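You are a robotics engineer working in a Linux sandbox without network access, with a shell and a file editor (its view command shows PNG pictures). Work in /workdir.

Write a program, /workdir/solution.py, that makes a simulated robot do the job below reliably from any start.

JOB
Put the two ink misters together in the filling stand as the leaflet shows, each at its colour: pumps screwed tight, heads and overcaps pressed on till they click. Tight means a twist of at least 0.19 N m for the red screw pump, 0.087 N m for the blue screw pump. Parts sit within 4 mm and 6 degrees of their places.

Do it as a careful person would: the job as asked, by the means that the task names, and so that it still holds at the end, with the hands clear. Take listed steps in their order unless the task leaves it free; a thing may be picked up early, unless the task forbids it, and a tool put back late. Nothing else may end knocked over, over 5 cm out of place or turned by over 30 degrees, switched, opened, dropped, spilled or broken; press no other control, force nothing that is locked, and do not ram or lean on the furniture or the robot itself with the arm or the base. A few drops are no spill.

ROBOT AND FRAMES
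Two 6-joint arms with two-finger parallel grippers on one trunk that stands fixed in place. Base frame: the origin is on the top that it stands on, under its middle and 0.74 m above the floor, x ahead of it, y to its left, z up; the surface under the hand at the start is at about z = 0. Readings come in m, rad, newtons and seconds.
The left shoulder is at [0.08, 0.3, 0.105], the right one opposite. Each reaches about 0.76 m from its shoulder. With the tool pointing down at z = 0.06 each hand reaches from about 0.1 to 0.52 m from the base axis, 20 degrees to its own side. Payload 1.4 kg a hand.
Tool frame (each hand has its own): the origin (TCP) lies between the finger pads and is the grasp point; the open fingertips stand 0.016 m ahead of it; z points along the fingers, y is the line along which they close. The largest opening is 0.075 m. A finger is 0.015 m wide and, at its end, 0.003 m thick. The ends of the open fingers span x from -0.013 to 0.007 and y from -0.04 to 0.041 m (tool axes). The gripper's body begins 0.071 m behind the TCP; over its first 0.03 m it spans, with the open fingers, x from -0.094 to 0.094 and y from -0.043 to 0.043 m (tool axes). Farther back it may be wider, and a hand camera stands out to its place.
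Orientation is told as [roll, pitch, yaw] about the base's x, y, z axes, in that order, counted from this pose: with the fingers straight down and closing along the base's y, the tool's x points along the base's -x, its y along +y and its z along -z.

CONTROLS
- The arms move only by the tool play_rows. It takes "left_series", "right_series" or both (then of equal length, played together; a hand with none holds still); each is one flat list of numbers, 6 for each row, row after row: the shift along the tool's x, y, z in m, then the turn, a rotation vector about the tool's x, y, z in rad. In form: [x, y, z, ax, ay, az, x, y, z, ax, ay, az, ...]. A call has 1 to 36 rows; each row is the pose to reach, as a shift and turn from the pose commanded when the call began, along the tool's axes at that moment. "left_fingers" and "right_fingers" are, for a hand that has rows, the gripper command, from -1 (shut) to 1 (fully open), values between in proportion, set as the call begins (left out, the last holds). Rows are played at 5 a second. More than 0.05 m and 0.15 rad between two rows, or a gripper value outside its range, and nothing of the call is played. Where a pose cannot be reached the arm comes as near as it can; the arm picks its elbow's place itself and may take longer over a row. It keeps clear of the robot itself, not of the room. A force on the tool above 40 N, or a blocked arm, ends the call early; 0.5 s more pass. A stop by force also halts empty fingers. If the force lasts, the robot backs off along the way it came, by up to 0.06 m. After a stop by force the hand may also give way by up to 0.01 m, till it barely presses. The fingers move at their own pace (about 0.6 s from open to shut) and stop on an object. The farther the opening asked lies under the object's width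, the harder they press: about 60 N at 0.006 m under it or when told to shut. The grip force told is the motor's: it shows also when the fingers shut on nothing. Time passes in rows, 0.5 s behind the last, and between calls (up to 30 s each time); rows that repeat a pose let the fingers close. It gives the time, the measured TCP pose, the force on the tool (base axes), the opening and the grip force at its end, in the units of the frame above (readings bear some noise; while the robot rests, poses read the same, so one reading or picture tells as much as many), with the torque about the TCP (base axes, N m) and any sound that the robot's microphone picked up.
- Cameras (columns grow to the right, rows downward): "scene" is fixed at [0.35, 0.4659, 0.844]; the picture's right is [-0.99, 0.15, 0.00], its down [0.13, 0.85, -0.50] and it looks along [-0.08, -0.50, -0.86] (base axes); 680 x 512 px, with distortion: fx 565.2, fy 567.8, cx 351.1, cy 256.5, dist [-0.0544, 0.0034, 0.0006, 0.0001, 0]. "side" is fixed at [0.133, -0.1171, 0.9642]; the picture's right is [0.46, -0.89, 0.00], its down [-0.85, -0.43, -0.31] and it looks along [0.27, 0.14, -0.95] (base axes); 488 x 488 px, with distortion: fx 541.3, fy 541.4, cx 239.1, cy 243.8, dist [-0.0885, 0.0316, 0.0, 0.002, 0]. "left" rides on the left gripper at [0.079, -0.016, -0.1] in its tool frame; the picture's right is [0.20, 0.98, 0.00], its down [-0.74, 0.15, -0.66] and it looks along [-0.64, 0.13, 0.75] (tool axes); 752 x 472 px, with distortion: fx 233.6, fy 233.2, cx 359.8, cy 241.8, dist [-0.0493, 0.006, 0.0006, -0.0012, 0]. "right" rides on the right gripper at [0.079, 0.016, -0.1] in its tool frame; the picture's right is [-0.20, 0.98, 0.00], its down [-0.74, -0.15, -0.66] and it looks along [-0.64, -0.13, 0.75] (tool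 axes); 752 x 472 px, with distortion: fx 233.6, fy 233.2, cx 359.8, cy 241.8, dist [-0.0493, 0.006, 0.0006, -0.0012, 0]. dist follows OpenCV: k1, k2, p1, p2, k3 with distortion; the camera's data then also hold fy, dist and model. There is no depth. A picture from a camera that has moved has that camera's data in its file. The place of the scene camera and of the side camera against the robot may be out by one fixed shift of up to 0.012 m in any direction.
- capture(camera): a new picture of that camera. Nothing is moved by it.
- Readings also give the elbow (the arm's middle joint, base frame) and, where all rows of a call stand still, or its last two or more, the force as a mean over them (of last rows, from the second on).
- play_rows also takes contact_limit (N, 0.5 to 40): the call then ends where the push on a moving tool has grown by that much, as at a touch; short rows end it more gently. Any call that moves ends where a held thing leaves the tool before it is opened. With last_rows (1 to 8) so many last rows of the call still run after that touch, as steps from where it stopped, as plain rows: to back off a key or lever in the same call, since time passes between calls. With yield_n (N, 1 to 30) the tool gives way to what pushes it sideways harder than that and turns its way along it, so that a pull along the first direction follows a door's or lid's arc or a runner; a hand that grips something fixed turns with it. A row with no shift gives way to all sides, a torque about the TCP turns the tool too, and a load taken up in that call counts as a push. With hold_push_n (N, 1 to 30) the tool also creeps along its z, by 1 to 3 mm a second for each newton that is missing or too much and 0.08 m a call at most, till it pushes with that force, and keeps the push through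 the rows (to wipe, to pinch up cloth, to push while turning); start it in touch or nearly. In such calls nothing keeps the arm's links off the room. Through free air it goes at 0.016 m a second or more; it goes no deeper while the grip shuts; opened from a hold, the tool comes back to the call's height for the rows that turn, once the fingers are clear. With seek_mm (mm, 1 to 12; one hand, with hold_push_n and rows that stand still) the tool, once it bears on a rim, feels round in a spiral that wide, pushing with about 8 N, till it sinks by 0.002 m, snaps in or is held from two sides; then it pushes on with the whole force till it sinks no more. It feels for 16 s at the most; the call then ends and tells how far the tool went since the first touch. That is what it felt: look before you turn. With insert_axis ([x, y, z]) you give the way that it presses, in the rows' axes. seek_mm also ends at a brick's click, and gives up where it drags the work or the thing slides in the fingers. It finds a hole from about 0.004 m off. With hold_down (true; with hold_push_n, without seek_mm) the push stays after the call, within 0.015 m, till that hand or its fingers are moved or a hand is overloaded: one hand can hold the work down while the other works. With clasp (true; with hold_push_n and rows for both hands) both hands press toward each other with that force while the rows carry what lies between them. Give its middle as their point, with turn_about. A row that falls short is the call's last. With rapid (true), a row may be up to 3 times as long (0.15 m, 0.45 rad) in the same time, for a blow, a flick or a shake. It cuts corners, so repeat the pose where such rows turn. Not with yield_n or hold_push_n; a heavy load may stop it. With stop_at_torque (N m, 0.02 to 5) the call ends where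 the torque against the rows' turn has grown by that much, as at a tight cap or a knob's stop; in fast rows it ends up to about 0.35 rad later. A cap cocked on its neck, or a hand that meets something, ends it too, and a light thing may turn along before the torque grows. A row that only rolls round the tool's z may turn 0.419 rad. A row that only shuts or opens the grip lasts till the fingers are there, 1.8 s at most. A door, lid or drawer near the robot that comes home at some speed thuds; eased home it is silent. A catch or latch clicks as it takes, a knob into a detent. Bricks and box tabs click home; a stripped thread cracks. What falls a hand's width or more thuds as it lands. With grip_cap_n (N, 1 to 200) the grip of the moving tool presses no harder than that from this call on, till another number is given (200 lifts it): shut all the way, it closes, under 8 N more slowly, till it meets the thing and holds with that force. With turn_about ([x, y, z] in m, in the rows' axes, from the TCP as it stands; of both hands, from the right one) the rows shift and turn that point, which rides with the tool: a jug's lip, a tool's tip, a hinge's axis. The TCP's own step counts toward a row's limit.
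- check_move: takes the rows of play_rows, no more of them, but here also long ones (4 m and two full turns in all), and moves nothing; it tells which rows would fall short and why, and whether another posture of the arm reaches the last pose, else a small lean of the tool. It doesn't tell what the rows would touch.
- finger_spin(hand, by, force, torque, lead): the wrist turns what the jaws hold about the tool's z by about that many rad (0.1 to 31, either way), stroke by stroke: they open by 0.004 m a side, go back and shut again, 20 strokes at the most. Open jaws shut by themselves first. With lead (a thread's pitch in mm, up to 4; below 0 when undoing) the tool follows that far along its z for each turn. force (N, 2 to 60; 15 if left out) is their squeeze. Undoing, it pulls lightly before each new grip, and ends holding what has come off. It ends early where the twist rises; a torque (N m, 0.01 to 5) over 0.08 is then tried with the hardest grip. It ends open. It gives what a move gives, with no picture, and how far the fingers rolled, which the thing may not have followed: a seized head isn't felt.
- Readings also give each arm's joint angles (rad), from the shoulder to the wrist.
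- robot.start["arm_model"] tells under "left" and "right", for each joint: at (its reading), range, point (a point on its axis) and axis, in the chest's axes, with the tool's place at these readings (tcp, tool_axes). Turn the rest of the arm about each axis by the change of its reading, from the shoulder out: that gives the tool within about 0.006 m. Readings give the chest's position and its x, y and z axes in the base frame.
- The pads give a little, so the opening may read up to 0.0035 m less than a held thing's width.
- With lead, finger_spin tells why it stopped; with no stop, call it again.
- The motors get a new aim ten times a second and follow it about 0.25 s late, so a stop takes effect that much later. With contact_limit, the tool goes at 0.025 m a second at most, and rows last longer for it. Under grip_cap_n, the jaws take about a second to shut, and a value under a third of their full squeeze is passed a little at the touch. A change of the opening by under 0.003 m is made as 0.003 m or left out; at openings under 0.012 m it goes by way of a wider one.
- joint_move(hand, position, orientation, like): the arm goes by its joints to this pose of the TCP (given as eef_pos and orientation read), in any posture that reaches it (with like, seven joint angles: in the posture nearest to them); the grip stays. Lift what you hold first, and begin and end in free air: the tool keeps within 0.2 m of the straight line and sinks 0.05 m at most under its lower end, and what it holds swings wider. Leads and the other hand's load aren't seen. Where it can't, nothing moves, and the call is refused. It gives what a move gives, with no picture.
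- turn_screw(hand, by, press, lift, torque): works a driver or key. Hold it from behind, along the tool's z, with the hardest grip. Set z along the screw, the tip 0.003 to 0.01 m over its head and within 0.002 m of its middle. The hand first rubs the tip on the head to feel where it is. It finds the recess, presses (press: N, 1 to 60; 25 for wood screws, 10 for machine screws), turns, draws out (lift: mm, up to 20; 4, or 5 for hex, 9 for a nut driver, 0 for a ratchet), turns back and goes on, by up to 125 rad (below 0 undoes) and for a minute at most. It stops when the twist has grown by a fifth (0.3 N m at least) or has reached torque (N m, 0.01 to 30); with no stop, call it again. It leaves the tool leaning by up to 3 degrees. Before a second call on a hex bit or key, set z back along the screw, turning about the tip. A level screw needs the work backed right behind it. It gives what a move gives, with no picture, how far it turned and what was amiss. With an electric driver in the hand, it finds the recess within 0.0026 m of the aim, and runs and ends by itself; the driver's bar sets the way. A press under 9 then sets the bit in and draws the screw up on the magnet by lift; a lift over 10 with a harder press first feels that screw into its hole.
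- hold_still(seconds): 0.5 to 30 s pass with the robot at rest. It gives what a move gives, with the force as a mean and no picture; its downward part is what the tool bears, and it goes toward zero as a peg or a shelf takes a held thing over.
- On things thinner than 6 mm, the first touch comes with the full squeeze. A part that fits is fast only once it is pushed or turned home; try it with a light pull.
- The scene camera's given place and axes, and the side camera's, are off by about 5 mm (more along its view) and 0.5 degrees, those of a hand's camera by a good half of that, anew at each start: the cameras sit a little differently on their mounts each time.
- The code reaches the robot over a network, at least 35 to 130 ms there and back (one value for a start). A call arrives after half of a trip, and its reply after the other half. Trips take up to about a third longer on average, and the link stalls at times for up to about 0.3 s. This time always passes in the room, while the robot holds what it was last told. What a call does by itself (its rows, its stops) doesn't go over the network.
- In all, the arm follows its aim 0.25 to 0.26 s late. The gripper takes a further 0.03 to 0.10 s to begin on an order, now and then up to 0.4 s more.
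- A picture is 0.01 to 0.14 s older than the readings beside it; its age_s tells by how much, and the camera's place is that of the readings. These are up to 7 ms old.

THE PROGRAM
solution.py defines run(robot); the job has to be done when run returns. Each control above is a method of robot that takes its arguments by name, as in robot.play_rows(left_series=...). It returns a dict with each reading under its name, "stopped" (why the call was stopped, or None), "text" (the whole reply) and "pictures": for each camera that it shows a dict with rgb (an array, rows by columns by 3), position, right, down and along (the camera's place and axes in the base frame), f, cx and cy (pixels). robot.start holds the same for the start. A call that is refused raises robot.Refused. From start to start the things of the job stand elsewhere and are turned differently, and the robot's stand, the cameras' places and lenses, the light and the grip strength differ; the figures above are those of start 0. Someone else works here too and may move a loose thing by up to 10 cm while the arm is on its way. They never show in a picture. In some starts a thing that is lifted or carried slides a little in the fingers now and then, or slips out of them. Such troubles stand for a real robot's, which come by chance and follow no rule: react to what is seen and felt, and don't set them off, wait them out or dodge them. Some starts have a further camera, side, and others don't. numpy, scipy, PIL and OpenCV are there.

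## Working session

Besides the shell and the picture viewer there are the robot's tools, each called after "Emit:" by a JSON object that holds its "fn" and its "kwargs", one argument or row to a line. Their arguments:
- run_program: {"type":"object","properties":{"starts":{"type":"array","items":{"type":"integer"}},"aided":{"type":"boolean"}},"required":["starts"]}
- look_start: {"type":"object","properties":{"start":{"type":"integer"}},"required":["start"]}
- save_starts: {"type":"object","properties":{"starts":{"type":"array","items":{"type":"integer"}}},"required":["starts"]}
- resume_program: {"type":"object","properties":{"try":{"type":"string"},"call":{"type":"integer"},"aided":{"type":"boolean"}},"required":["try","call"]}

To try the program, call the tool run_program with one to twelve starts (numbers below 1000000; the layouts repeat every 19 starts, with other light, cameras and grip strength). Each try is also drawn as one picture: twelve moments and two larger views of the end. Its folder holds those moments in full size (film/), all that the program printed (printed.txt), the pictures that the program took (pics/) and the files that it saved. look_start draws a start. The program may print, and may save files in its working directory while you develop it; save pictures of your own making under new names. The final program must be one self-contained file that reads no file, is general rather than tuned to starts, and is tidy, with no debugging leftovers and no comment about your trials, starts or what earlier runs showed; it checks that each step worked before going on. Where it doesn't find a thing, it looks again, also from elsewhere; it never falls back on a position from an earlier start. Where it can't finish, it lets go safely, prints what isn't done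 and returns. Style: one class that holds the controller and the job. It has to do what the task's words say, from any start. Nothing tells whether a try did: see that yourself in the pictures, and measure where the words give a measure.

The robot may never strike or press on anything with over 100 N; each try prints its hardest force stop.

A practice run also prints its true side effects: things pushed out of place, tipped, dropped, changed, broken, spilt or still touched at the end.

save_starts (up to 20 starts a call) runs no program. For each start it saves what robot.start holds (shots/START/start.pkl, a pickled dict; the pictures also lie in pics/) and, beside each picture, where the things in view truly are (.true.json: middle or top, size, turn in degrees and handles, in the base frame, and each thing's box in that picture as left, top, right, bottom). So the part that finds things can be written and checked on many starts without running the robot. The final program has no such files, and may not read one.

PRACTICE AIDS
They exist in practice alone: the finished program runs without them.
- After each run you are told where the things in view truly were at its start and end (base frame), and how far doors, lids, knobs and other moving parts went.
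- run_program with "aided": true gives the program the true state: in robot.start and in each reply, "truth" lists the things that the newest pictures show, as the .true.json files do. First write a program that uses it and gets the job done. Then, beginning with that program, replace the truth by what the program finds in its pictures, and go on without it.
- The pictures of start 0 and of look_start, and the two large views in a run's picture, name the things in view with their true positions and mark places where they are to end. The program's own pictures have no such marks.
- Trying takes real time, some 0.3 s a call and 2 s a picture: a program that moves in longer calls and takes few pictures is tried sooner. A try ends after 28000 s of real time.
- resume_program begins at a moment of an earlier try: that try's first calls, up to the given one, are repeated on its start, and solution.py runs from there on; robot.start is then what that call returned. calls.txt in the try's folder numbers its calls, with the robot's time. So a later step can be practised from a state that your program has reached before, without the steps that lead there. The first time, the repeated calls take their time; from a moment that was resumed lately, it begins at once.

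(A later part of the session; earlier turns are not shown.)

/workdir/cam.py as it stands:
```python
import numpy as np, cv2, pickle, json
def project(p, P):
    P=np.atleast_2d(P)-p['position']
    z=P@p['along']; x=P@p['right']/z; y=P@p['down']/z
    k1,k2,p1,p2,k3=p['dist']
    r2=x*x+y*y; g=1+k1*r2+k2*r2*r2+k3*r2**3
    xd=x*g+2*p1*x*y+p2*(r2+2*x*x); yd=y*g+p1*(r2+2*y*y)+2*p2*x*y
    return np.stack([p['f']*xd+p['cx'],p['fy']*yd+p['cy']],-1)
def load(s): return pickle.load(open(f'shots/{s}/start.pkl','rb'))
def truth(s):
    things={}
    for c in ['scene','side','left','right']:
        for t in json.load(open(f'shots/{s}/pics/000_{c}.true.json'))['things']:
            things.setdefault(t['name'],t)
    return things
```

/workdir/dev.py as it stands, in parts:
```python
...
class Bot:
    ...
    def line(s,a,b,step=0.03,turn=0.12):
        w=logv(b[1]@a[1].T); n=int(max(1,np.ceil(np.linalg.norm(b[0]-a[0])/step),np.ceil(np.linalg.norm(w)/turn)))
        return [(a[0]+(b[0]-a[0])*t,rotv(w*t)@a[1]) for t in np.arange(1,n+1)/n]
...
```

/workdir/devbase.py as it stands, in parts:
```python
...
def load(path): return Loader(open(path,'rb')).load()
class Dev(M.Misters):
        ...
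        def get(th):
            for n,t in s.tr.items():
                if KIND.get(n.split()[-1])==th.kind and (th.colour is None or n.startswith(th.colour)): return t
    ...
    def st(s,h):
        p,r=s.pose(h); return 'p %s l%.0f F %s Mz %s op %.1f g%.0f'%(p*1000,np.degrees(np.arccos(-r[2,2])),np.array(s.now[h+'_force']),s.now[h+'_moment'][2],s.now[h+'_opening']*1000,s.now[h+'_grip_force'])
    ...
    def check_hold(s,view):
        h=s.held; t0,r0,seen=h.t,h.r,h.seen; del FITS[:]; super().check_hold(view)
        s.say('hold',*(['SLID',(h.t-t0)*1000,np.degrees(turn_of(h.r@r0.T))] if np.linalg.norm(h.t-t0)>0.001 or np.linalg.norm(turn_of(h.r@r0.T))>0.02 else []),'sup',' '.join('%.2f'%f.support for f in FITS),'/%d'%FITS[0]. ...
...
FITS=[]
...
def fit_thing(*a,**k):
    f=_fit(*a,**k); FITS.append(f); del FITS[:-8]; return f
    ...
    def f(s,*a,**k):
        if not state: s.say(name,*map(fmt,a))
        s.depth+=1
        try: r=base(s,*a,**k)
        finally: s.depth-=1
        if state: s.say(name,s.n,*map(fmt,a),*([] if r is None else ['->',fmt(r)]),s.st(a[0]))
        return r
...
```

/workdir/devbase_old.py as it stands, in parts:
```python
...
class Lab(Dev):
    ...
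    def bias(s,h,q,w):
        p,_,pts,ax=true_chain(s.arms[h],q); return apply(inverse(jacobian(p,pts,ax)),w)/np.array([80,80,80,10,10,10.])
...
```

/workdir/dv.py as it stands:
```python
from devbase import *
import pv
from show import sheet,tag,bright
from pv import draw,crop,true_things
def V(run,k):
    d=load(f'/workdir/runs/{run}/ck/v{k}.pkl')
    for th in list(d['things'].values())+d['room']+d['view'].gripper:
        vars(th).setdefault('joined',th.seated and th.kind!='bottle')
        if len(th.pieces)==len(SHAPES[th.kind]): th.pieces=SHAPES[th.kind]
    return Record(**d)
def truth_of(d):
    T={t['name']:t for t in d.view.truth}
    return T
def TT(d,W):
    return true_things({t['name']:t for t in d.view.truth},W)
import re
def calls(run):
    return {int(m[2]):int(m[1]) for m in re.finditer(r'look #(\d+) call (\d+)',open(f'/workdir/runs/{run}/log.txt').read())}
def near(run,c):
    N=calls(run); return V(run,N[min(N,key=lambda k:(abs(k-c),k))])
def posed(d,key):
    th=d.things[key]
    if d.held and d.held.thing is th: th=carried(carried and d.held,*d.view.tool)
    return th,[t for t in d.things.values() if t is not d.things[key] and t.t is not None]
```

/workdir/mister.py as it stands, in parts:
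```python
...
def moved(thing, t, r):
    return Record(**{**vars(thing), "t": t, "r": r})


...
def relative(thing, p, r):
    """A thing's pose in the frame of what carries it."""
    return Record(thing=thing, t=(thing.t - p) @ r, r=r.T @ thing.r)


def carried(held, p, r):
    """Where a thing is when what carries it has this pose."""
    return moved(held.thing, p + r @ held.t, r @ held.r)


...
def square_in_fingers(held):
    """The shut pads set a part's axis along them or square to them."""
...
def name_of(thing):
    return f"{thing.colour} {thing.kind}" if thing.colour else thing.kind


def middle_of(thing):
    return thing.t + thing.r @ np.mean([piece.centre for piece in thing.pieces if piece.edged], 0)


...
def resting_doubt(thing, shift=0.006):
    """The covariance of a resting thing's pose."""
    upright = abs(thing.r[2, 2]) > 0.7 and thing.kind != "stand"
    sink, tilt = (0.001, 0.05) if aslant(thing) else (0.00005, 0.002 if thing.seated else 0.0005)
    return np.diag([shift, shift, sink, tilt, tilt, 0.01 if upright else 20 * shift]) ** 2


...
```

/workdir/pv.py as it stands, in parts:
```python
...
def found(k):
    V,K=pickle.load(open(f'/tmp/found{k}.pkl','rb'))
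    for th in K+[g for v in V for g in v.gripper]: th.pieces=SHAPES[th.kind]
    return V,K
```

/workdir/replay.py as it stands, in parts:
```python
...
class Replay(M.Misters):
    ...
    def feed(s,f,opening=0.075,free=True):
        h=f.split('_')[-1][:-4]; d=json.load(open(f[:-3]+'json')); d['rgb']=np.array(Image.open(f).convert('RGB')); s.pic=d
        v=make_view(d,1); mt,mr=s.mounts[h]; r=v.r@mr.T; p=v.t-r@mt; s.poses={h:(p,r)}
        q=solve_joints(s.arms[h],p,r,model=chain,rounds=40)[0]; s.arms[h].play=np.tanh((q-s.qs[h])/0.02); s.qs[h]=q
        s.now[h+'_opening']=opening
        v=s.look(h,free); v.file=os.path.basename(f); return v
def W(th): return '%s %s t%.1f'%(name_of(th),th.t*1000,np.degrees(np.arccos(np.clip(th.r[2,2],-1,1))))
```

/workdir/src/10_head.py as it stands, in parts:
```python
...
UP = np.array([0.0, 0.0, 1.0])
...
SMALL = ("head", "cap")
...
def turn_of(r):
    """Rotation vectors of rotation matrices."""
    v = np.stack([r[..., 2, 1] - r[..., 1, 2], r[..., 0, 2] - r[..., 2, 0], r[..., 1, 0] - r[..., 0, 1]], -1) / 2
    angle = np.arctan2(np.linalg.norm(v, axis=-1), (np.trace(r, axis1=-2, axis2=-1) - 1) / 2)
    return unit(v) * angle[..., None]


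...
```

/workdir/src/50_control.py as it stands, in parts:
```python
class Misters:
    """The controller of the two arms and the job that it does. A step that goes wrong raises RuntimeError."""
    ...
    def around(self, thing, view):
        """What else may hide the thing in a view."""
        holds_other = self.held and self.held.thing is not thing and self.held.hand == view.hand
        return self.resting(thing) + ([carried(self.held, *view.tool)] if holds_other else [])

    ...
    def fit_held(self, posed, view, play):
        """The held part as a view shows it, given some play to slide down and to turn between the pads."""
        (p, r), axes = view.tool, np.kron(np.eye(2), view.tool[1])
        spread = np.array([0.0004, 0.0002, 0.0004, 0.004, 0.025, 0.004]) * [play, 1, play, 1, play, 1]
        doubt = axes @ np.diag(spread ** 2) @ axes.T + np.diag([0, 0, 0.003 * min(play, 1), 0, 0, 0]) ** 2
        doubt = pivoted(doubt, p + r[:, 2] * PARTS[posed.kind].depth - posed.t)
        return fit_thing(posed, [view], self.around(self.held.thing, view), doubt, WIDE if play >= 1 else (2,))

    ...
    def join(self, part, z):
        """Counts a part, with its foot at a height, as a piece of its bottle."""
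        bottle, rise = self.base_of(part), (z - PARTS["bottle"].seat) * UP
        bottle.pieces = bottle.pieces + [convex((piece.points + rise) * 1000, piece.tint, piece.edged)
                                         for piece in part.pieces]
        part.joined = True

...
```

Emit:
{"fn": "resume_program", "kwargs": {
  "try": "094_start81",
  "call": 391,
  "aided": true
}}

```text
start 81: the program ran to its end; ended at 1048 s after 6 calls; force stops 0; side effects: mister blue head is still touched; picture: runs/101_start81/film.png
truly, at the start (base frame, m): filling stand middle [0.327, 0.043, 0.023], turned 150.0 degrees; red spray bottle middle [0.308, 0.205, 0.051], turned -89.0 degrees; blue spray bottle middle [0.446, 0.169, 0.051], turned -132.0 degrees; red screw pump middle [0.41, -0.266, 0.066], turned -85.0 degrees; red spray head middle [0.374, -0.13, 0.015], turned -52.0 degrees; red overcap middle [0.355, 0.173, 0.021], turned -1.0 degrees; blue screw pump middle [0.413, -0.197, 0.066], turned -90.0 degrees; blue spray head middle [0.28, 0.157, 0.015], turned 14.0 degrees; blue overcap middle [0.405, -0.09, 0.021], turned 176.0 degrees; pump rack middle [0.413, -0.23, 0.045], turned -90.0 degrees; mister project board middle [0.343, 0.01, 0.004], turned -90.0 degrees; mister leaflet middle [0.628, 0.012, 0.133], turned -91.0 degrees
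truly, at the end (base frame, m): filling stand middle [0.327, 0.043, 0.023], turned 150.0 degrees; red spray bottle middle [0.362, 0.012, 0.055], turned 119.0 degrees; blue spray bottle middle [0.285, 0.058, 0.055], turned 17.0 degrees; red screw pump middle [0.362, 0.012, 0.072], turned -172.0 degrees; red spray head middle [0.362, 0.012, 0.121], turned -51.0 degrees; red overcap middle [0.355, 0.173, 0.021], turned -1.0 degrees; blue screw pump middle [0.285, 0.058, 0.072], turned 131.0 degrees; blue spray head middle [0.285, 0.057, 0.129], turned -14.0 degrees; blue overcap middle [0.405, -0.09, 0.021], turned 176.0 degrees; mister project board middle [0.343, 0.01, 0.004], turned -90.0 degrees; pump rack middle [0.413, -0.23, 0.045], turned -90.0 degrees; mister leaflet middle [0.628, 0.012, 0.133], turned -91.0 degrees
{'left_eef_pos': [0.2803, 0.056, 0.1418], 'left_orientation': [-0.042, -0.216, -0.852], 'left_opening': 0.0132, 'left_joint angles': [0.817, 0.187, 0.0, 1.539, 1.201, 1.52, -0.035], 'left_elbow': [0.107, 0.25, 0.3639]}
blue spray head [0.285, 0.057, 0.129] 1 [0.122, 0.136]
```

```bash
cd /workdir && cp cand_v94.py solution.py; md5sum solution.py; ls runs | tail -3
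```

```text
4e3f14feb5faf434c4dd7229d679387c  solution.py
099_start81
100_start81
101_start81
```

```bash
cd /workdir && mkdir -p keep && for r in 099 100 101; do cp -r runs/${r}_start81/pics keep/${r}_pics; done; cat > /tmp/h81.py <<'E'
from replay import *
import devbase
def files(r): return [f for f in sorted(glob.glob(f'/workdir/keep/{r}_pics/*left.png'))][-6:]
for i in range(6):
    s=Replay('099_start81',81)
    d=load('/workdir/runs/098_start81/ck/s360.pkl')
    for k in ('arms','room','things','pictures'): setattr(s,k,d[k])
    part=s.things[('head','blue')]; s.current=part
    view=s.feed(files('099')[i],0.0132,False)
    fit, (p, r) = fit_thing(part, [view], s.around(part, view), resting_doubt(part, 0.001)), view.tool
    held = s.held = relative(fit, p, r)
    held.hand, held.thing, held.width, held.opening, held.rounds = 'left', part, 0.014, 0.03, 0
    square_in_fingers(held)
    posed = carried(held, p, r)
    f2 = s.fit_held(posed, view, 1)
    held.seen, held.bias = relative(f2, view.t, view.r), relative(posed, f2.t, f2.r)
    held.gripped=held.seen
    print(i,'grip',view.slack,p*1000,'sup %.2f %.2f'%(fit.support,f2.support),'held.t',held.t*1000,'bias',(f2.t-posed.t)*1000)
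    for r_ in ('100','101'):
        view=s.feed(files(r_)[i],0.0132,True); del devbase.FITS[:]
        p0=carried(held.seen,view.t,view.r)
        s.check_hold(view)
        print('   ',r_,view.slack,view.tool[0]*1000,'held.t',held.t*1000,W(carried(held,*view.tool)),' '.join('%.2f%s'%(f.support,(f.t-p0.t)*1000) for f in devbase.FITS))
E
sh py /tmp/h81.py
```

```text
0 grip 0.5 [284.36 169.62  27.41] sup 0.56 0.55 held.t [-0.42 -0.34 19.77] bias [0.02 0.03 0.07]
    100 0.5 [293.74  73.9  165.69] held.t [-0.37 -0.2  19.78] blue head [296.44  70.8  146.34] t1.2 0.58[0.13 0.11 0.11] 0.57[0.05 0.18 0.35] 0.56[ 0.04  0.22 -0.2 ] 0.29[ 0.07  0.11 -4.8 ] 0.07[ -0.55   0.61 -21.55]
    101 0.5 [289.11  70.71 141.57] held.t [-0.39 -0.12 19.85] blue head [291.78  67.56 122.15] t1.0 0.49[0.08 0.07 0.06] 0.50[ 0.05  0.15 -0.65] 0.59[ 0.04  0.18 -0.7 ] 0.47[ 0.25 -0.14 -4.21] 0.25[  0.22  -0.17 -16.16]
1 grip 0.5 [284.37 169.61  27.42] sup 0.64 0.60 held.t [-0.36  0.06 19.77] bias [0.02 0.03 0.06]
    100 0.5 [293.78  73.85 165.61] held.t [-0.33  0.16 19.75] blue head [296.71  71.04 146.27] t1.1 0.60[0.09 0.08 0.1 ] 0.62[0.07 0.1  0.09] 0.62[ 0.31 -0.13 -0.32] 0.61[ 1.21 -1.09 -1.68] 0.04[  0.6   -0.74 -19.39]
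    101 0.5 [288.98  70.81 141.66] held.t [-0.33  0.13 19.83] blue head [291.8   67.86 122.24] t1.1 0.54[0.01 0.   0.05] 0.50[ 0.02  0.02 -0.2 ] 0.60[ 0.52 -0.5  -0.8 ] 0.43[ 0.58 -0.57 -5.09] 0.18[  0.64  -0.63 -14.52]
2 grip 0.5 [284.38 169.6   27.45] sup 0.59 0.58 held.t [-0.4  -0.04 19.82] bias [0.01 0.02 0.14]
    100 0.5 [293.67  74.05 165.62] held.t [-0.36  0.05 19.78] blue head [296.52  71.15 146.26] t1.0 0.56[0.09 0.08 0.09] 0.56[0.04 0.11 0.3 ] 0.58[0.1  0.08 0.12] 0.54[ 1.3  -1.23 -2.77] 0.07[ -0.54   0.6  -21.55]
    101 0.5 [289.09  70.74 141.58] held.t [-0.35  0.12 19.9 ] blue head [291.92  67.75 122.11] t1.0 0.51[0.08 0.07 0.  ] 0.55[ 0.06  0.11 -0.44] 0.54[ 0.18 -0.01 -1.03] 0.62[ 0.99 -0.89 -2.68] 0.20[  0.62  -0.63 -14.91]
3 grip 0.5 [284.42 169.61  27.42] sup 0.56 0.57 held.t [-0.37 -0.11 19.77] bias [-0.02  0.05  0.17]
    100 0.5 [293.66  73.95 165.56] held.t [-0.34 -0.03 19.73] blue head [296.44  71.04 146.24] t1.1 0.65[0.09 0.07 0.1 ] 0.63[0.03 0.11 0.4 ] 0.60[ 0.27 -0.13 -0.43] 0.35[ 0.49 -0.43 -4.22] 0.07[ -0.52   0.56 -21.52]
    101 0.5 [289.06  70.8  141.5 ] held.t [-0.33  0.01 19.88] blue head [291.81  67.77 122.05] t1.1 0.49[0.05 0.05 0.03] 0.54[ 0.04  0.1  -0.83] 0.56[ 0.17 -0.05 -1.48] 0.60[ 0.95 -0.86 -2.54] 0.25[  1.16  -1.24 -12.55]
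4 grip 0.5 [284.43 169.6   27.46] sup 0.53 0.56 held.t [-0.36  0.18 19.81] bias [-0.03  0.04 -2.05]
    100 0.5 [293.7   73.98 165.61] held.t [-0.75  0.23 17.71] blue head [296.67  71.2  148.36] t1.1 0.40[0.02 0.02 0.03] 0.63[0.07 0.   2.19] 0.63[ 0.67 -0.57  1.32] 0.27[ 0.53 -0.47 -5.27] 0.09[ -0.17   0.19 -20.42]
    101 0.5 [289.07  70.86 141.69] held.t [-0.71  0.21 17.95] blue head [291.96  67.93 124.21] t1.1 0.55[ 0.01  0.01 -0.11] 0.60[ 0.05  0.05 -0.8 ] 0.61[ 0.49 -0.44 -1.36] 0.64[ 1.17 -1.13 -2.32] 0.23[  0.73  -0.75 -14.39]
5 grip 0.5 [284.42 169.63  27.5 ] sup 0.57 0.56 held.t [-0.57  0.04 19.89] bias [0.   0.07 0.19]
    100 0.5 [293.75  74.04 165.56] held.t [-0.52  0.12 19.91] blue head [296.77  71.07 146.1 ] t1.0 0.59[0.08 0.07 0.03] 0.61[ 0.04  0.11 -0.01] 0.60[ 0.17 -0.   -0.3 ] 0.59[ 0.98 -0.82 -1.67] 0.04[  0.22  -0.26 -19.45]
    101 0.5 [289.05  70.77 141.56] held.t [-0.51  0.12 20.06] blue head [292.01  67.65 121.96] t1.0 0.48[ 0.02  0.02 -0.01] 0.57[ 0.04  0.03 -1.42] 0.58[ 0.32 -0.22 -1.99] 0.38[ 0.38 -0.31 -5.61] 0.41[ 1.74 -1.88 -9.57]
```

```bash
cd /workdir && ls -d runs/*/ck | wc -l; du -sh runs; cat > /tmp/x.py <<'E'
from dv import *
import glob,devbase
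class L(pickle.Unpickler):
    def persistent_load(s,pid): return None
out={}
for d in sorted(glob.glob('/workdir/runs/*/ck')):
    if int(d.split('/')[-2][:3])<60: continue
    seen=set()
    for f in glob.glob(d+'/s*.pkl'):
        try: st=L(open(f,'rb')).load()
        except Exception as e: continue
        h=st.get('held')
        if h is None or not hasattr(h,'bias'): continue
        key=tuple(np.round(h.bias.t*1e6))
        if key in seen: continue
        seen.add(key)
        out.setdefault((h.thing.kind,h.thing.colour),[]).append((np.linalg.norm(h.bias.t)*1000,h.bias.t[2]*1000,np.degrees(np.linalg.norm(turn_of(h.bias.r))),d.split('/')[-2]))
for k,v in sorted(out.items()):
    a=np.array([x[:3] for x in v]); print(k,len(v),'norm pct',np.percentile(a[:,0],[50,75,90,100]),'z',np.percentile(a[:,1],[0,10,50,90,100]),'deg',np.percentile(a[:,2],[50,90,100]), max(v)[3])
E
time sh py /tmp/x.py; grep -n "def square_in_fingers" -B16 -A16 src/30_shapes.py
```

```text
117
15G	runs
('bottle', 'blue') 33 norm pct [0.32 0.44 0.6  1.14] z [-0.26 -0.16  0.05  0.39  0.95] deg [0.23 0.48 0.88] 081_start1069
('bottle', 'red') 35 norm pct [0.33 0.6  1.15 3.8 ] z [-0.27 -0.11  0.07  0.51  0.99] deg [0.26 1.26 5.06] 070_start46
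('cap', 'blue') 61 norm pct [0.14 0.25 0.41 4.57] z [-4.57 -0.11 -0.03  0.05  0.09] deg [0.14 0.48 0.83] 083_start59
('cap', 'red') 43 norm pct [0.12 0.19 0.26 1.43] z [-0.1  -0.06 -0.    0.08  1.39] deg [0.38 0.73 1.4 ] 080_start1011
('head', 'blue') 37 norm pct [0.17 0.39 2.02 3.51] z [-0.52 -0.16  0.08  2.02  3.51] deg [0.09 0.19 0.26] 081_start1011
('head', 'red') 39 norm pct [0.13 0.32 1.49 3.77] z [-0.71 -0.08  0.08  1.49  3.77] deg [0.1  0.18 0.22] 080_start1064
('pump', 'blue') 37 norm pct [0.08 0.1  0.14 0.23] z [-0.19 -0.09  0.01  0.07  0.16] deg [0.28 0.44 0.48] 080_start1036
('pump', 'red') 33 norm pct [0.07 0.09 0.13 0.36] z [-0.34 -0.07 -0.01  0.08  0.1 ] deg [0.18 0.36 0.5 ] 081_start1073
85-    """Where a thing is when what carries it has this pose."""
86-    return moved(held.thing, p + r @ held.t, r @ held.r)
87-
88-
89-def gripper_things(p, r, opening):
90-    return [make_thing("hand", None, p, r)] + [make_thing("finger", None, p + r @ side[1] * opening / 2, r @ side)
91-                                               for side in FINGER_SIDES]
92-
93-
94-def mount(view, arm):
95-    """Notes in a view the pose of the tool that carries its camera, and the gripper that hides a part of it."""
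96-    r = view.r @ (turn(arm.errors[33:]) @ view.shot.mount_r).T
97-    view.tool = view.t - r @ (view.shot.mount_t + arm.errors[30:33]), r
98-    view.gripper = gripper_things(*view.tool, view.opening)
99-
100-
101:def square_in_fingers(held):
102-    """The shut pads set a part's axis along them or square to them."""
103-    axis, size = held.r[:, 2], PARTS[held.thing.kind]
104-    by_ends = abs(axis[1]) > 0.7
105-    wanted = unit(axis * ([0, 1, 0] if by_ends else [1, 0, 1]))
106-    pivot = (size.length / 2 if by_ends else size.height) * UP
107-    middle = held.t + held.r @ pivot
108-    held.r = turn(np.cross(axis, wanted)) @ held.r
109-    held.t = middle - held.r @ pivot
110-
111-
112-def name_of(thing):
113-    return f"{thing.colour} {thing.kind}" if thing.colour else thing.kind
114-
115-
116-def middle_of(thing):
117-    return thing.t + thing.r @ np.mean([piece.centre for piece in thing.pieces if piece.edged], 0)
real	0m3.448s
user	0m3.257s
sys	0m0.207s
```

```bash
cd /workdir && grep -l hold_seqs /tmp/*.py *.py; nproc; grep -n "def true_things" -A16 pv.py; ls -d runs/*/ck | sed 's/runs.//;s/.ck//' | tr '\n' ' '
```

```text
/tmp/hold_data.py
/tmp/hold_eval.py
2
25:def true_things(T,W=(0,0,0)):
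26-    out={}
27-    for n,t in T.items():
28-        kind={'stand':'stand','bottle':'bottle','pump':'pump','head':'head','overcap':'cap','rack':'rack'}.get(n.split()[-1])
29-        if not kind: continue
30-        c=np.array(t['centre'])+W; r=about(2,np.radians(t['yaw']))@about(1,np.radians(t['tilt']))
31-        mid={'stand':15,'bottle':43,'pump':-16.5,'head':6.5,'cap':15.5,'rack':37}[kind]/1000
32-        col=n.split()[0] if kind not in('stand','rack') else None
33-        out[(kind,col)]=make_thing(kind,col,c-r[:,2]*mid,r)
34-    return out
35-def crop(v,th,others,size=240,mm=None,reach=3):
36-    P=np.vstack([pc.points for pc in th.pieces if pc.tint])@th.r.T+th.t; uv=project(v,P); c=(uv.min(0)+uv.max(0))/2; half=np.ptp(uv,axis=0).max()/2*1.25+5
37-    k=size/2/half; A=np.array([[k,0,size/2-k*c[0]],[0,k,size/2-k*c[1]]]); im=bright(cv2.warpAffine(v.rgb,A,(size,size),flags=cv2.INTER_CUBIC))
38-    e=outline(v,th,others)
39-    if e:
40-        px=project(v,e.points@th.r.T+th.t); d=find_edges(e,px,reach)
41-        for p,n,x in zip(px,e.normals,d):
024_start0 025_start0 026_start0 027_start0 028_start0 029_start0 030_start0 031_start0 032_start1 032_start2 032_start3 034_start11 034_start4 034_start5 034_start6 034_start7 034_start8 035_start11 036_start4 037_start6 038_start4 039_start6 040_start4 041_start6 042_start4 043_start4 044_start1 044_start10 044_start11 044_start12 044_start13 044_start14 044_start15 044_start16 044_start17 044_start18 044_start9 045_start18 046_start19 046_start20 046_start21 046_start22 046_start23 046_start24 046_start25 046_start26 047_start26 048_start26 049_start26 050_start27 050_start28 050_start29 050_start30 050_start31 050_start32 050_start33 050_start34 050_start35 050_start36 050_start37 051_start27 051_start28 052_start29 052_start30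 052_start31 053_start30 054_start29 054_start31 054_start32 054_start33 055_start33 056_start34 056_start35 056_start36 056_start37 057_start36 058_start36 059_start36 062_start46 069_start46 070_start46 071_start46 072_start46 073_start48 073_start49 073_start50 073_start51 073_start52 073_start53 073_start54 073_start55 080_start1009 080_start1011 080_start1021 080_start1031 080_start1036 080_start1057 080_start1064 080_start1074 081_start1011 081_start1027 081_start1039 081_start1059 081_start1066 081_start1069 081_start1073 081_start1090 083_start58 083_start59 083_start63 085_start59 086_start1002 086_start1005 086_start1014 086_start1047 088_start71 098_start81 
```

```bash
cd /workdir && cat /tmp/hold_data.py /tmp/hold_eval.py; ls -la /tmp/hold_seqs.pkl
```

```text
from dv import *
import glob
seqs=[]
for run in sorted(glob.glob('/workdir/runs/0[45]*')):
    name=os.path.basename(run)
    if not os.path.exists(run+'/log.txt') or name[:3] in ('040','041','043','045','047'): continue
    L=open(run+'/log.txt').read().split('\n'); cur=None
    for i,l in enumerate(L):
        m=re.search(r'look #(\d+)',l)
        if m:
            last=int(m[1])
            if any(re.match(r'\s*grip \d+ \w+ 0 (12|18|20|30) ',x) for x in L[i-1:i]) and not L[i-1].startswith('  '): cur=dict(run=name,ref=last,looks=[]); seqs.append(cur)
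        if re.match(r'\s*hold ',l) and cur:
            m=re.search(r'TRUE \[(.*?)\] t(\d+) y(-?\d+)',l)
            if m: cur['looks'].append((last,np.array(m[1].split(),float)/1000,float(m[2])))
seqs=[s for s in seqs if s['looks']]
pickle.dump(seqs,open('/tmp/hold_seqs.pkl','wb')); print(len(seqs),sum(len(s['looks']) for s in seqs))
from dv import *
import sys
exec(open(sys.argv[1]).read())
def shell(d):
    s=M.Misters.__new__(M.Misters); s.room=d.room; s.things=d.things; s.held=d.held; s.check_grip=lambda:None; return s
tl=lambda f: np.degrees(np.arccos(np.clip(f.r[2,2],-1,1)))
n=0
for q in pickle.load(open('/tmp/hold_seqs.pkl','rb')):
    r=V(q['run'],q['ref']); state=None; line=[]
    for k,tt,tilt in q['looks']:
        d=V(q['run'],k); s=shell(d); held=d.held
        if state is None:
            if np.linalg.norm(carried(held,*r.view.tool).t-r.things[held.thing.kind,held.thing.colour].t)>0.01: break
            posed=carried(held,*r.view.tool); fit=s.fit_held(posed,r.view,1)
            state=dict(t=held.t,r=held.r,seen=relative(fit,r.view.t,r.view.r),bias=relative(posed,fit.t,fit.r),view=r.view); first=Record(thing=held.thing,t=held.t,r=held.r)
        vars(held).update(state); held.seen.thing=held.bias.thing=held.thing
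        s.check_hold(d.view); state={key:getattr(held,key) for key in state}
        new,old=carried(held,*d.view.tool),carried(first,*d.view.tool); n+=1
        e0,e1=(np.linalg.norm(f.t-tt)*1000 for f in (old,new)); dd=np.linalg.norm(old.t-new.t)*1000; da=np.degrees(np.linalg.norm(turn_of(old.r@new.r.T)))
        if dd>1.5 or da>4 or (tilt<60 and (e0>4 or abs(tl(old)-tilt)>5)): line.append('#%d d%.1f a%.0f e%.1f>%.1f t%.0f>%.0f(%.0f)'%(k,dd,da,e0,e1,tl(old),tl(new),tilt))
    if line: print(q['run'][:3],q['run'][9:],held.thing.kind,len(line),'of',len(q['looks']),line[0],'...',line[-1] if line[1:] else '',flush=True)
print(n)
-rw-r--r-- 1 agent agent 61294 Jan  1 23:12 /tmp/hold_seqs.pkl
```

```bash
cd /workdir && sed -i "s#runs/0\[45\]\*#runs/0[4-9]*#" /tmp/hold_data.py && sh py /tmp/hold_data.py && cat > /tmp/hold_cmp.py <<'E'
from dv import *
import sys,copy
def variant(mode):
    def check_hold(self, view):
        held = self.held
        posed = carried(held.seen, view.t, view.r)
        best = self.fit_held(posed, view, 0.1)
        top=best.support
        if mode:
            plain = self.fit_held(carried(held.bias, posed.t, posed.r), view, 0.1)
            top=max(top,plain.support)
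            if mode==2 and plain.support>best.support and np.linalg.norm(held.bias.t)>0.001:
                posed = best = plain
                held.bias = relative(plain, plain.t, plain.r)
        needed = max(top + 0.06 + 3 / (best.expected + 1), 0.45)
        for slide, play in ((0, 1), (0.005, 3), (0.012, 3), (0.02, 3)):
            if needed < 0.8:
                fit = self.fit_held(moved(posed, posed.t - slide * UP, posed.r), view, play)
                shift = np.linalg.norm(project(view, middle_of(fit)) - project(view, middle_of(posed)))
                if fit.support > needed and (shift > 1.6 or fit.kind not in SMALL):
                    best, needed = fit, fit.support + 0.03
        held.seen, found = relative(best, view.t, view.r), relative(carried(held.bias, best.t, best.r), *view.tool)
        held.t, held.r = found.t, found.r
    return check_hold
VAR=[variant(m) for m in (0,1,2)]
def shell(d):
    s=M.Misters.__new__(M.Misters); s.room=d.room; s.things=d.things; s.held=d.held; return s
tl=lambda f: np.degrees(np.arccos(np.clip(f.r[2,2],-1,1)))
n=0; part=int(sys.argv[1])
for q in pickle.load(open('/tmp/hold_seqs.pkl','rb'))[part::2]:
  try:
    r=V(q['run'],q['ref']); states=None; line=[]
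    for k,tt,tilt in q['looks'][:8]:
        d=V(q['run'],k); s=shell(d); held=d.held
        if states is None:
            if np.linalg.norm(carried(held,*r.view.tool).t-r.things[held.thing.kind,held.thing.colour].t)>0.01: break
            posed=carried(held,*r.view.tool); fit=s.fit_held(posed,r.view,1)
            states=[dict(t=held.t,r=held.r,seen=relative(fit,r.view.t,r.view.r),bias=relative(posed,fit.t,fit.r)) for _ in VAR]; first=Record(thing=held.thing,t=held.t,r=held.r); b0=(fit.t-posed.t)*1000
        res=[]
        for i,f in enumerate(VAR):
            vars(held).update(states[i]); held.seen.thing=held.bias.thing=held.thing
            f(s,d.view); states[i]={key:getattr(held,key) for key in states[i]}; res.append(carried(held,*d.view.tool))
        old=carried(first,*d.view.tool); n+=1
        if max(np.linalg.norm(x.t-res[0].t) for x in res)>0.0007 or np.linalg.norm(old.t-res[0].t)>0.0017: line.append('#%d true t%.0f | still %s | '%(k,tilt,(old.t-tt)*1000)+' '.join('%s t%.0f'%((x.t-tt)*1000,tl(x)) for x in res))
    if line: print(q['run'][:3],q['run'][9:],name_of(held.thing),'bias',b0,len(line),'of',len(q['looks'][:8]),line[-1],flush=True)
  except Exception as e: print('skip',q['run'],repr(e)[:80])
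print(n)
E
export OMP_NUM_THREADS=1 OPENBLAS_NUM_THREADS=1; (sh py /tmp/hold_cmp.py 0 > /tmp/c0.txt 2>&1 &  sh py /tmp/hold_cmp.py 1 > /tmp/c1.txt 2>&1; wait); sort /tmp/c0.txt /tmp/c1.txt | sed 's/  */ /g;s/\[ /[/g'
```

```text
582 2424
044 1 blue cap bias [-0.14 0.12 -4.47] 8 of 8 #135 true t19 | still [1.96 3.72 0.97] | [0.52 4.74 4.49] t18 [1.42 3.85 0.43] t19 [1.55 3.94 0.32] t19
044 10 blue cap bias [-0.02 0.05 0.17] 4 of 5 #138 true t2 | still [-1. -0.75 0.63] | [-2.06 -0.32 -1.15] t2 [-2.06 -0.32 -1.15] t2 [-2.06 -0.32 -1.15] t2
044 10 red cap bias [-0.08 -0.01 -0.78] 6 of 7 #111 true t2 | still [-0.65 0.49 1.67] | [-0.54 1.04 -0.03] t2 [-0.54 1.04 -0.03] t2 [-0.54 1.04 -0.03] t2
044 11 blue head bias [0. 0. 0.] 2 of 3 #95 true t2 | still [-0.92 -0.2 0.13] | [1.17 -0.97 0.75] t1 [1.17 -0.97 0.75] t1 [1.17 -0.97 0.75] t1
044 11 red cap bias [-0.01 0.02 -0.17] 3 of 4 #109 true t1 | still [-1.34 -0.63 0.44] | [-1.59 0.11 -1.1 ] t1 [-1.59 0.11 -1.1 ] t1 [-1.59 0.11 -1.1 ] t1
044 11 red pump bias [-0.05 -0.04 0.14] 1 of 5 #42 true t2 | still [-1.38 0.79 1.77] | [-1.03 0.66 -0.1 ] t2 [-1.03 0.66 -0.1 ] t2 [-1.03 0.66 -0.1 ] t2
044 13 red cap bias [-0.06 -0.01 -0.63] 3 of 4 #101 true t2 | still [0.63 -0.58 1.38] | [0.5 0.97 -0.27] t1 [0.5 0.97 -0.27] t1 [0.5 0.97 -0.27] t1
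044 14 blue cap bias [0.07 -0.06 -0.81] 1 of 6 #126 true t1 | still [-0.56 -2.34 0.95] | [-0.16 -2.25 -1.32] t2 [-0.16 -1.41 0.8 ] t1 [-0.16 -1.41 0.8 ] t1
044 14 red cap bias [0.01 0.04 -0.48] 5 of 6 #101 true t1 | still [0.71 0.17 0.11] | [-0.63 1.17 -1.38] t1 [-0.63 1.17 -1.38] t1 [-0.63 1.17 -1.38] t1
044 15 blue cap bias [0.06 0.02 -0.3 ] 4 of 5 #178 true t1 | still [-0.47 -1.45 0.61] | [-1.23 -0.63 -0.99] t1 [-1.23 -0.63 -0.99] t1 [-1.23 -0.63 -0.99] t1
044 17 blue head bias [-0.05 -0.07 -4.07] 3 of 3 #94 true t1 | still [0.77 0.38 1.64] | [0.46 0.11 -0.96] t1 [0.47 0.15 -0.13] t1 [0.37 0.06 0.05] t1
044 18 blue pump bias [-0.06 -0.04 0.06] 4 of 4 #65 true t1 | still [0.03 0.27 2.98] | [0.2 0.4 0.52] t1 [0.2 0.4 0.52] t1 [0.2 0.4 0.52] t1
044 9 blue head bias [0.04 -0. 0.02] 1 of 3 #93 true t1 | still [0.06 0.18 -0.13] | [0.79 -0.52 -2.77] t1 [0.79 -0.52 -2.77] t1 [0.79 -0.52 -2.77] t1
044 9 red cap bias [-0.06 -0.01 -0.95] 3 of 6 #212 true t1 | still [-0.29 0.96 0.82] | [-0.52 0.4 -0.95] t1 [-0.52 0.4 -0.95] t1 [-0.52 0.4 -0.95] t1
044 9 red head bias [0. 0. 0.] 2 of 3 #84 true t0 | still [-0.69 1.04 0.07] | [-0.09 0.2 -3.05] t1 [-0.09 0.2 -3.05] t1 [-0.09 0.2 -3.05] t1
046 19 red cap bias [-0.07 0.04 -0.32] 3 of 4 #151 true t1 | still [-0.49 -0.5 1.04] | [-0.75 0.08 -0.68] t1 [-0.75 0.08 -0.68] t1 [-0.75 0.08 -0.68] t1
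046 20 blue cap bias [0. 0.01 0.03] 3 of 5 #182 true t2 | still [0.84 -0.72 1.63] | [0.04 0.54 0.72] t1 [0.04 0.54 0.72] t1 [0.04 0.54 0.72] t1
046 20 red cap bias [-0.02 0.01 0.11] 4 of 6 #158 true t1 | still [0.39 0.37 1.06] | [-0.92 -1.04 0.67] t1 [-0.92 -1.04 0.67] t1 [-0.92 -1.04 0.67] t1
046 21 red pump bias [0.07 -0.03 -0.13] 1 of 7 #55 true t3 | still [1.59 -0.85 0.23] | [-0.15 -0.96 -0.27] t1 [-0.15 -0.96 -0.27] t1 [-0.15 -0.96 -0.27] t1
046 23 blue cap bias [-0. 0.07 -0.12] 2 of 2 #136 true t90 | still [-14.96 12.02 1.68] | [-14.69 11.86 -0.26] t90 [-14.69 11.86 -0.26] t90 [-14.69 11.86 -0.26] t90
046 24 red bottle bias [-0.2 0.15 -0.33] 3 of 3 #23 true t0 | still [-0.26 0.98 22.79] | [0.67 0.54 0.25] t1 [0.67 0.54 0.25] t1 [0.67 0.54 0.25] t1
046 24 red cap bias [0.01 0.09 -0.2 ] 4 of 5 #119 true t1 | still [1.65 -0.03 0.49] | [0.25 0.57 -1.6 ] t1 [0.25 0.57 -1.6 ] t1 [0.25 0.57 -1.6 ] t1
046 25 red cap bias [-0.02 -0.01 -0.7 ] 3 of 6 #119 true t1 | still [0.66 0.02 1.01] | [0.38 0.75 -0.89] t1 [0.38 0.75 -0.89] t1 [0.38 0.75 -0.89] t1
051 28 blue cap bias [-0.03 -0.06 -0.1 ] 1 of 5 #133 true t2 | still [1.95 0.6 1.52] | [0.92 0.3 0.08] t1 [0.92 0.3 0.08] t1 [0.92 0.3 0.08] t1
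051 28 blue head bias [0.02 0.03 -0.05] 2 of 4 #105 true t1 | still [2.06 -0.04 -0.24] | [1.22 0.34 -2.81] t1 [1.22 0.34 -2.81] t1 [1.22 0.34 -2.81] t1
051 28 red pump bias [-0.06 0.03 0.06] 2 of 8 #45 true t1 | still [-3.45 -0.35 1.03] | [-2.41 0.22 -0.24] t1 [-2.41 0.22 -0.24] t1 [-2.41 0.22 -0.24] t1
052 31 blue pump bias [0.04 -0.03 0.84] 6 of 8 #199 true t1 | still [-1.79 -2.12 2.67] | [-1.38 -1.86 -1.32] t1 [-1.38 -1.86 -1.32] t1 [-1.38 -1.86 -1.32] t1
054 29 blue cap bias [-0.03 0.06 -0.14] 2 of 4 #154 true t1 | still [0.3 -0.96 0.7 ] | [-0.88 -0.64 -0.55] t1 [-0.88 -0.64 -0.55] t1 [-0.88 -0.64 -0.55] t1
054 29 red pump bias [-0.07 0.07 -0.15] 1 of 7 #60 true t2 | still [0.18 -1.06 2.15] | [0.15 -0.09 0.72] t1 [0.15 -0.09 0.72] t1 [0.15 -0.09 0.72] t1
054 31 blue cap bias [0.03 0.09 -0.22] 4 of 6 #150 true t2 | still [-0.24 -0.24 -0.06] | [-0.24 0.88 -1.36] t1 [-0.24 0.88 -1.36] t1 [-0.24 0.88 -1.36] t1
054 31 red cap bias [-0.05 -0.08 -0.24] 2 of 4 #118 true t1 | still [0.25 0.55 0.3 ] | [0.24 1.08 -1.49] t2 [0.24 1.08 -1.49] t2 [0.24 1.08 -1.49] t2
054 33 blue cap bias [0. 0. 0.] 2 of 2 #163 true t90 | still [-8.28 -29.03 2.74] | [-8.19 -29.3 0.23] t90 [-8.19 -29.3 0.23] t90 [-8.19 -29.3 0.23] t90
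054 33 blue head bias [0.04 -0.01 -0.25] 1 of 4 #133 true t2 | still [-1.79 -1.19 0.42] | [-0.51 -0.34 -0.54] t2 [-0.51 -0.34 -0.54] t2 [-0.51 -0.34 -0.54] t2
054 33 red cap bias [0.03 0.04 0.03] 6 of 7 #152 true t1 | still [0.61 -0.14 1.69] | [-0.4 0.57 0.2 ] t1 [-0.4 0.57 0.2 ] t1 [-0.4 0.57 0.2 ] t1
055 33 blue cap bias [0.05 0.07 0.08] 8 of 8 #189 true t2 | still [-0.73 -1.68 2.61] | [0.89 -0.05 1.18] t2 [0.89 -0.05 1.18] t2 [0.89 -0.05 1.18] t2
056 34 blue cap bias [0. 0.03 0.07] 7 of 7 #157 true t1 | still [-0.33 -1.49 3.38] | [-0.81 -0.78 1.58] t1 [-0.81 -0.78 1.58] t1 [-0.81 -0.78 1.58] t1
056 35 blue bottle bias [-0.09 0.08 2.4 ] 3 of 3 #47 true t2 | still [-1.02 1.13 1.29] | [-1.05 -1.07 2.23] t1 [-0.44 0.6 1.21] t2 [-0.42 0.62 1.27] t2
056 36 blue head bias [0.02 0.11 -0.67] 3 of 3 #147 true t2 | still [1.86 -1.52 0.22] | [-0.37 -0.7 -2.18] t1 [-0.37 -0.7 -2.18] t1 [-0.37 -0.7 -2.18] t1
056 36 red bottle bias [-0.01 -0.11 -0.21] 2 of 3 #53 true t0 | still [1.11 -1.55 1.95] | [0.94 0.16 0.66] t1 [0.94 0.16 0.66] t1 [0.94 0.16 0.66] t1
056 36 red pump bias [-0.13 -0.02 0.15] 1 of 4 #90 true t2 | still [-0.12 0.23 -3.6 ] | [0.39 0.77 -1.83] t2 [0.39 0.77 -1.83] t2 [0.39 0.77 -1.83] t2
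056 37 red cap bias [-0. 0.06 -0.44] 1 of 5 #118 true t1 | still [-1.11 0.27 1.95] | [-0.99 -0.28 -0.04] t1 [-0.99 -0.28 -0.04] t1 [-0.99 -0.28 -0.04] t1
070 46 blue head bias [0.06 -0. -0.16] 3 of 6 #135 true t1 | still [-0.32 -0.24 0.44] | [0.23 -0.22 -2.34] t1 [0.23 -0.22 -2.34] t1 [0.23 -0.22 -2.34] t1
072 46 blue head bias [-0.03 0.01 0.17] 1 of 4 #93 true t1 | still [-0.61 -0.79 0.05] | [-0.21 -0.82 -3.96] t1 [-0.21 -0.82 -3.96] t1 [-0.21 -0.82 -3.96] t1
073 50 blue cap bias [0.08 0.06 -0.08] 6 of 6 #144 true t1 | still [0.07 -1.49 0.83] | [0.5 -0.42 -1.15] t1 [0.5 -0.42 -1.15] t1 [0.5 -0.42 -1.15] t1
073 50 red cap bias [-0.03 -0.11 -0.29] 1 of 4 #116 true t1 | still [-0.15 0.54 0.12] | [-0.95 -0.14 -1.28] t2 [-0.95 -0.14 -1.28] t2 [-0.95 -0.14 -1.28] t2
073 50 red head bias [-0.05 0.01 -1.53] 2 of 3 #94 true t1 | still [-0.67 0.91 0.31] | [-0.45 0.33 0.7 ] t1 [-0.45 0.33 0.7 ] t1 [-0.48 0.19 -5.3 ] t1
073 51 blue cap bias [-0.05 -0. -0.04] 2 of 6 #175 true t1 | still [-0.39 -1.49 -0.56] | [-1.04 -0.38 -2.11] t1 [-1.04 -0.38 -2.11] t1 [-1.04 -0.38 -2.11] t1
073 51 red cap bias [-0.06 0.01 -0.12] 2 of 8 #140 true t0 | still [0.33 0.95 -0.25] | [0.65 0.96 -1.99] t1 [0.65 0.96 -1.99] t1 [0.65 0.96 -1.99] t1
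073 53 blue cap bias [0.03 0.04 -0.29] 1 of 4 #120 true t1 | still [-0.73 -1.41 2.8 ] | [-0.67 -0.6 1.19] t1 [-0.67 -0.6 1.19] t1 [-0.67 -0.6 1.19] t1
073 54 blue cap bias [0. 0.05 0.2 ] 4 of 5 #119 true t2 | still [-0.96 -0.17 2.43] | [0.29 0.88 1.52] t1 [0.29 0.88 1.52] t1 [0.29 0.88 1.52] t1
073 54 red bottle bias [0.15 0.04 0.06] 2 of 2 #22 true t1 | still [1.67 0.07 14.78] | [1.06 0.57 0.11] t1 [1.06 0.57 0.11] t1 [1.06 0.57 0.11] t1
073 55 blue head bias [-0.04 0.02 -3.07] 8 of 8 #111 true t0 | still [0.46 0.05 1.56] | [1.57 -0.84 1.01] t1 [0.64 0.02 1.5 ] t1 [0.43 -0.09 -0.59] t1
073 55 red cap bias [0.02 -0.02 -0.07] 1 of 5 #121 true t2 | still [-0.26 0.47 2.51] | [-0.06 1.54 1.02] t2 [-0.06 1.54 1.02] t2 [-0.06 1.54 1.02] t2
080 1009 red cap bias [-0. -0.05 0.2 ] 3 of 4 #113 true t2 | still [-0.24 0.27 0.7 ] | [-0.92 0.04 -0.9 ] t2 [-0.92 0.04 -0.9 ] t2 [-0.92 0.04 -0.9 ] t2
080 1021 blue cap bias [-0.02 0.02 -0.03] 6 of 6 #149 true t1 | still [0.24 0.19 2.42] | [0.09 -0.84 1.47] t3 [1.02 1.05 2.64] t1 [1.02 1.05 2.64] t1
080 1021 red cap bias [0. 0.03 -0.03] 2 of 5 #118 true t1 | still [-1.22 -0.19 -0.35] | [-1.35 0.58 -2.08] t1 [-1.35 0.58 -2.08] t1 [-1.35 0.58 -2.08] t1
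080 1031 blue bottle bias [-0.16 0.58 -0.15] 3 of 3 #39 true t4 | still [-3.58 0.79 1.28] | [-1.28 -2.58 -0.88] t1 [-1.28 -2.58 -0.88] t1 [-1.28 -2.58 -0.88] t1
080 1031 blue head bias [-0.05 -0. -2.56] 8 of 8 #108 true t1 | still [-0.1 0.34 0.01] | [0.24 0.24 2.07] t1 [0.26 0.25 0.12] t1 [-0.35 0.81 -6.03] t1
080 1036 blue cap bias [0.03 0.03 -0.1 ] 5 of 6 #146 true t1 | still [0.69 -0.59 -0.2 ] | [-0.85 -0.09 -1.49] t1 [-0.85 -0.09 -1.49] t1 [-0.85 -0.09 -1.49] t1
080 1057 blue cap bias [0.04 0.04 -0.02] 2 of 2 #116 true t90 | still [-15.9 15.94 1.35] | [-16. 16.1 -0.79] t90 [-16. 16.1 -0.79] t90 [-16. 16.1 -0.79] t90
080 1057 blue cap bias [0.11 0.06 -0.12] 4 of 6 #129 true t1 | still [-1.41 0.36 0.86] | [-0.87 1.11 -1.11] t1 [-0.87 1.11 -1.11] t1 [-0.87 1.11 -1.11] t1
080 1057 red cap bias [-0.03 0.01 -0.14] 4 of 5 #104 true t2 | still [-0.25 0.29 0.57] | [0.1 0.91 -1.38] t2 [0.1 0.91 -1.38] t2 [0.1 0.91 -1.38] t2
080 1064 blue cap bias [0. 0. 0.] 2 of 2 #122 true t90 | still [21.25 -7.87 -0.19] | [23.24 -6.08 -1.06] t90 [23.24 -6.08 -1.06] t90 [23.24 -6.08 -1.06] t90
080 1064 red cap bias [0.02 0.04 0.04] 2 of 5 #108 true t1 | still [1.24 -0.13 0.22] | [-0.03 -0.32 -1.03] t1 [-0.03 -0.32 -1.03] t1 [-0.03 -0.32 -1.03] t1
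080 1064 red head bias [0.05 0.04 -3.77] 6 of 6 #87 true t0 | still [-0.24 0.69 0.51] | [0.58 -0.3 -1.81] t1 [0.05 0.38 0.49] t0 [0.24 0.3 -5.54] t0
080 1064 red pump bias [0.01 -0.04 0.06] 6 of 6 #46 true t1 | still [0.41 -0.13 6.62] | [0.46 -0.18 0.27] t1 [0.46 -0.18 0.27] t1 [0.46 -0.18 0.27] t1
080 1074 blue cap bias [-0.04 0.08 -0.09] 3 of 4 #147 true t1 | still [-0.49 0.2 1.07] | [-1.98 -0.12 -0.21] t1 [-1.98 -0.12 -0.21] t1 [-1.98 -0.12 -0.21] t1
081 1027 blue cap bias [0. 0.07 0.03] 3 of 4 #124 true t1 | still [-0.28 1.49 1.28] | [0.54 1.92 2.89] t1 [0.54 1.92 2.89] t1 [0.54 1.92 2.89] t1
081 1039 red cap bias [-0.04 -0.05 -0.04] 4 of 6 #119 true t1 | still [0.58 -0.18 0.67] | [0.36 0.38 -0.97] t1 [0.36 0.38 -0.97] t1 [0.36 0.38 -0.97] t1
081 1039 red pump bias [-0.05 -0.01 0.07] 2 of 8 #43 true t1 | still [0.23 0.6 1.18] | [-0.02 0.85 -0.78] t1 [-0.02 0.85 -0.78] t1 [-0.02 0.85 -0.78] t1
081 1059 blue cap bias [0.11 0.05 -0.22] 3 of 4 #126 true t2 | still [-1.07 0.29 0.8 ] | [-1.23 1.46 -0.66] t2 [-1.23 1.46 -0.66] t2 [-1.23 1.46 -0.66] t2
081 1059 red cap bias [0.06 0.04 -0.13] 3 of 6 #105 true t2 | still [0.03 -0.94 -0.2 ] | [-1.17 -0.42 -1.52] t1 [-1.17 -0.42 -1.52] t1 [-1.17 -0.42 -1.52] t1
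081 1066 red cap bias [-0.06 -0.03 0.16] 3 of 5 #100 true t1 | still [-1.12 -0.78 1.07] | [-0.48 -0.51 -1.01] t1 [-0.48 -0.51 -1.01] t1 [-0.48 -0.51 -1.01] t1
081 1069 blue head bias [-0.03 0. -3.46] 3 of 3 #93 true t3 | still [-0.69 -0.39 -0.19] | [-0.68 0.15 -2.33] t1 [-0.55 -0.04 -2.74] t2 [-0.74 0.17 -5.69] t2
081 1069 red cap bias [0.05 0.08 -0.33] 4 of 5 #144 true t1 | still [-0.04 0.32 0.77] | [-0.48 0.46 -1.28] t1 [-0.48 0.46 -1.28] t1 [-0.48 0.46 -1.28] t1
081 1069 red cap bias [-0.02 0.01 -0.14] 1 of 2 #128 true t90 | still [-24.13 6.58 2.24] | [-23.48 5.52 0.78] t95 [-23.48 5.52 0.78] t95 [-23.48 5.52 0.78] t95
081 1073 red cap bias [0.04 0.08 -0.21] 7 of 7 #126 true t1 | still [-0.79 -0.2 0.66] | [-1.78 0.39 -1.53] t2 [-1.78 0.39 -1.53] t2 [-1.78 0.39 -1.53] t2
083 58 blue cap bias [-0.02 0.06 0.03] 6 of 7 #135 true t1 | still [0.63 -0.94 2.06] | [0.33 0.57 1.26] t1 [0.33 0.57 1.26] t1 [0.33 0.57 1.26] t1
083 58 red cap bias [-0.06 -0.01 0.21] 5 of 7 #117 true t1 | still [1.12 -0.75 1.3 ] | [-0.17 -1.22 0.27] t1 [-0.17 -1.22 0.27] t1 [-0.17 -1.22 0.27] t1
083 63 red bottle bias [-1.43 -1.23 -0.91] 4 of 4 #35 true t1 | still [-1.44 -2.72 1.2 ] | [0.12 0.35 0.39] t1 [-0.92 -2.21 0.44] t2 [-0.38 -1.28 -0.07] t1
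083 63 red cap bias [0.02 -0.01 0.01] 6 of 7 #121 true t3 | still [0.75 1.15 0.36] | [0.57 1.87 -2.04] t1 [0.69 1.36 -1.54] t2 [0.69 1.36 -1.54] t2
086 1002 red cap bias [0.01 -0.01 -0.06] 1 of 4 #94 true t1 | still [-0.48 -0.6 -0.17] | [-0.62 0.02 -1.88] t1 [-0.62 0.02 -1.88] t1 [-0.62 0.02 -1.88] t1
086 1005 red cap bias [-0.05 -0.01 0.01] 5 of 5 #127 true t1 | still [-1.36 -2.03 0.6 ] | [-0.92 0.96 -0.18] t1 [-0.92 0.96 -0.18] t1 [-0.92 0.96 -0.18] t1
086 1014 red cap bias [0.04 0.11 0.01] 3 of 5 #109 true t1 | still [-0.59 -0.71 -0.3 ] | [-1.62 0.4 -1.72] t1 [-1.62 0.4 -1.72] t1 [-1.62 0.4 -1.72] t1
088 71 blue pump bias [-0.06 -0.03 0.04] 3 of 4 #60 true t1 | still [0.31 0.61 2.02] | [0.14 0.24 -0.12] t1 [0.14 0.24 -0.12] t1 [0.14 0.24 -0.12] t1
088 71 red cap bias [-0.01 0.09 0.19] 3 of 5 #101 true t1 | still [-0.72 -0.55 0.68] | [-1.08 -0.08 -0.92] t1 [-1.08 -0.08 -0.92] t1 [-1.08 -0.08 -0.92] t1
098 81 blue cap bias [-0.01 -0. -0.11] 1 of 6 #122 true t0 | still [-1.65 0.19 -0.05] | [-0.37 0.12 1.09] t1 [-0.37 0.12 1.09] t1 [-0.37 0.12 1.09] t1
098 81 red cap bias [0.09 0.07 -0.14] 4 of 7 #106 true t1 | still [1.09 -0.26 -0.17] | [0.83 0.95 -1.39] t1 [0.83 0.95 -1.39] t1 [0.83 0.95 -1.39] t1
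1093
1141
```

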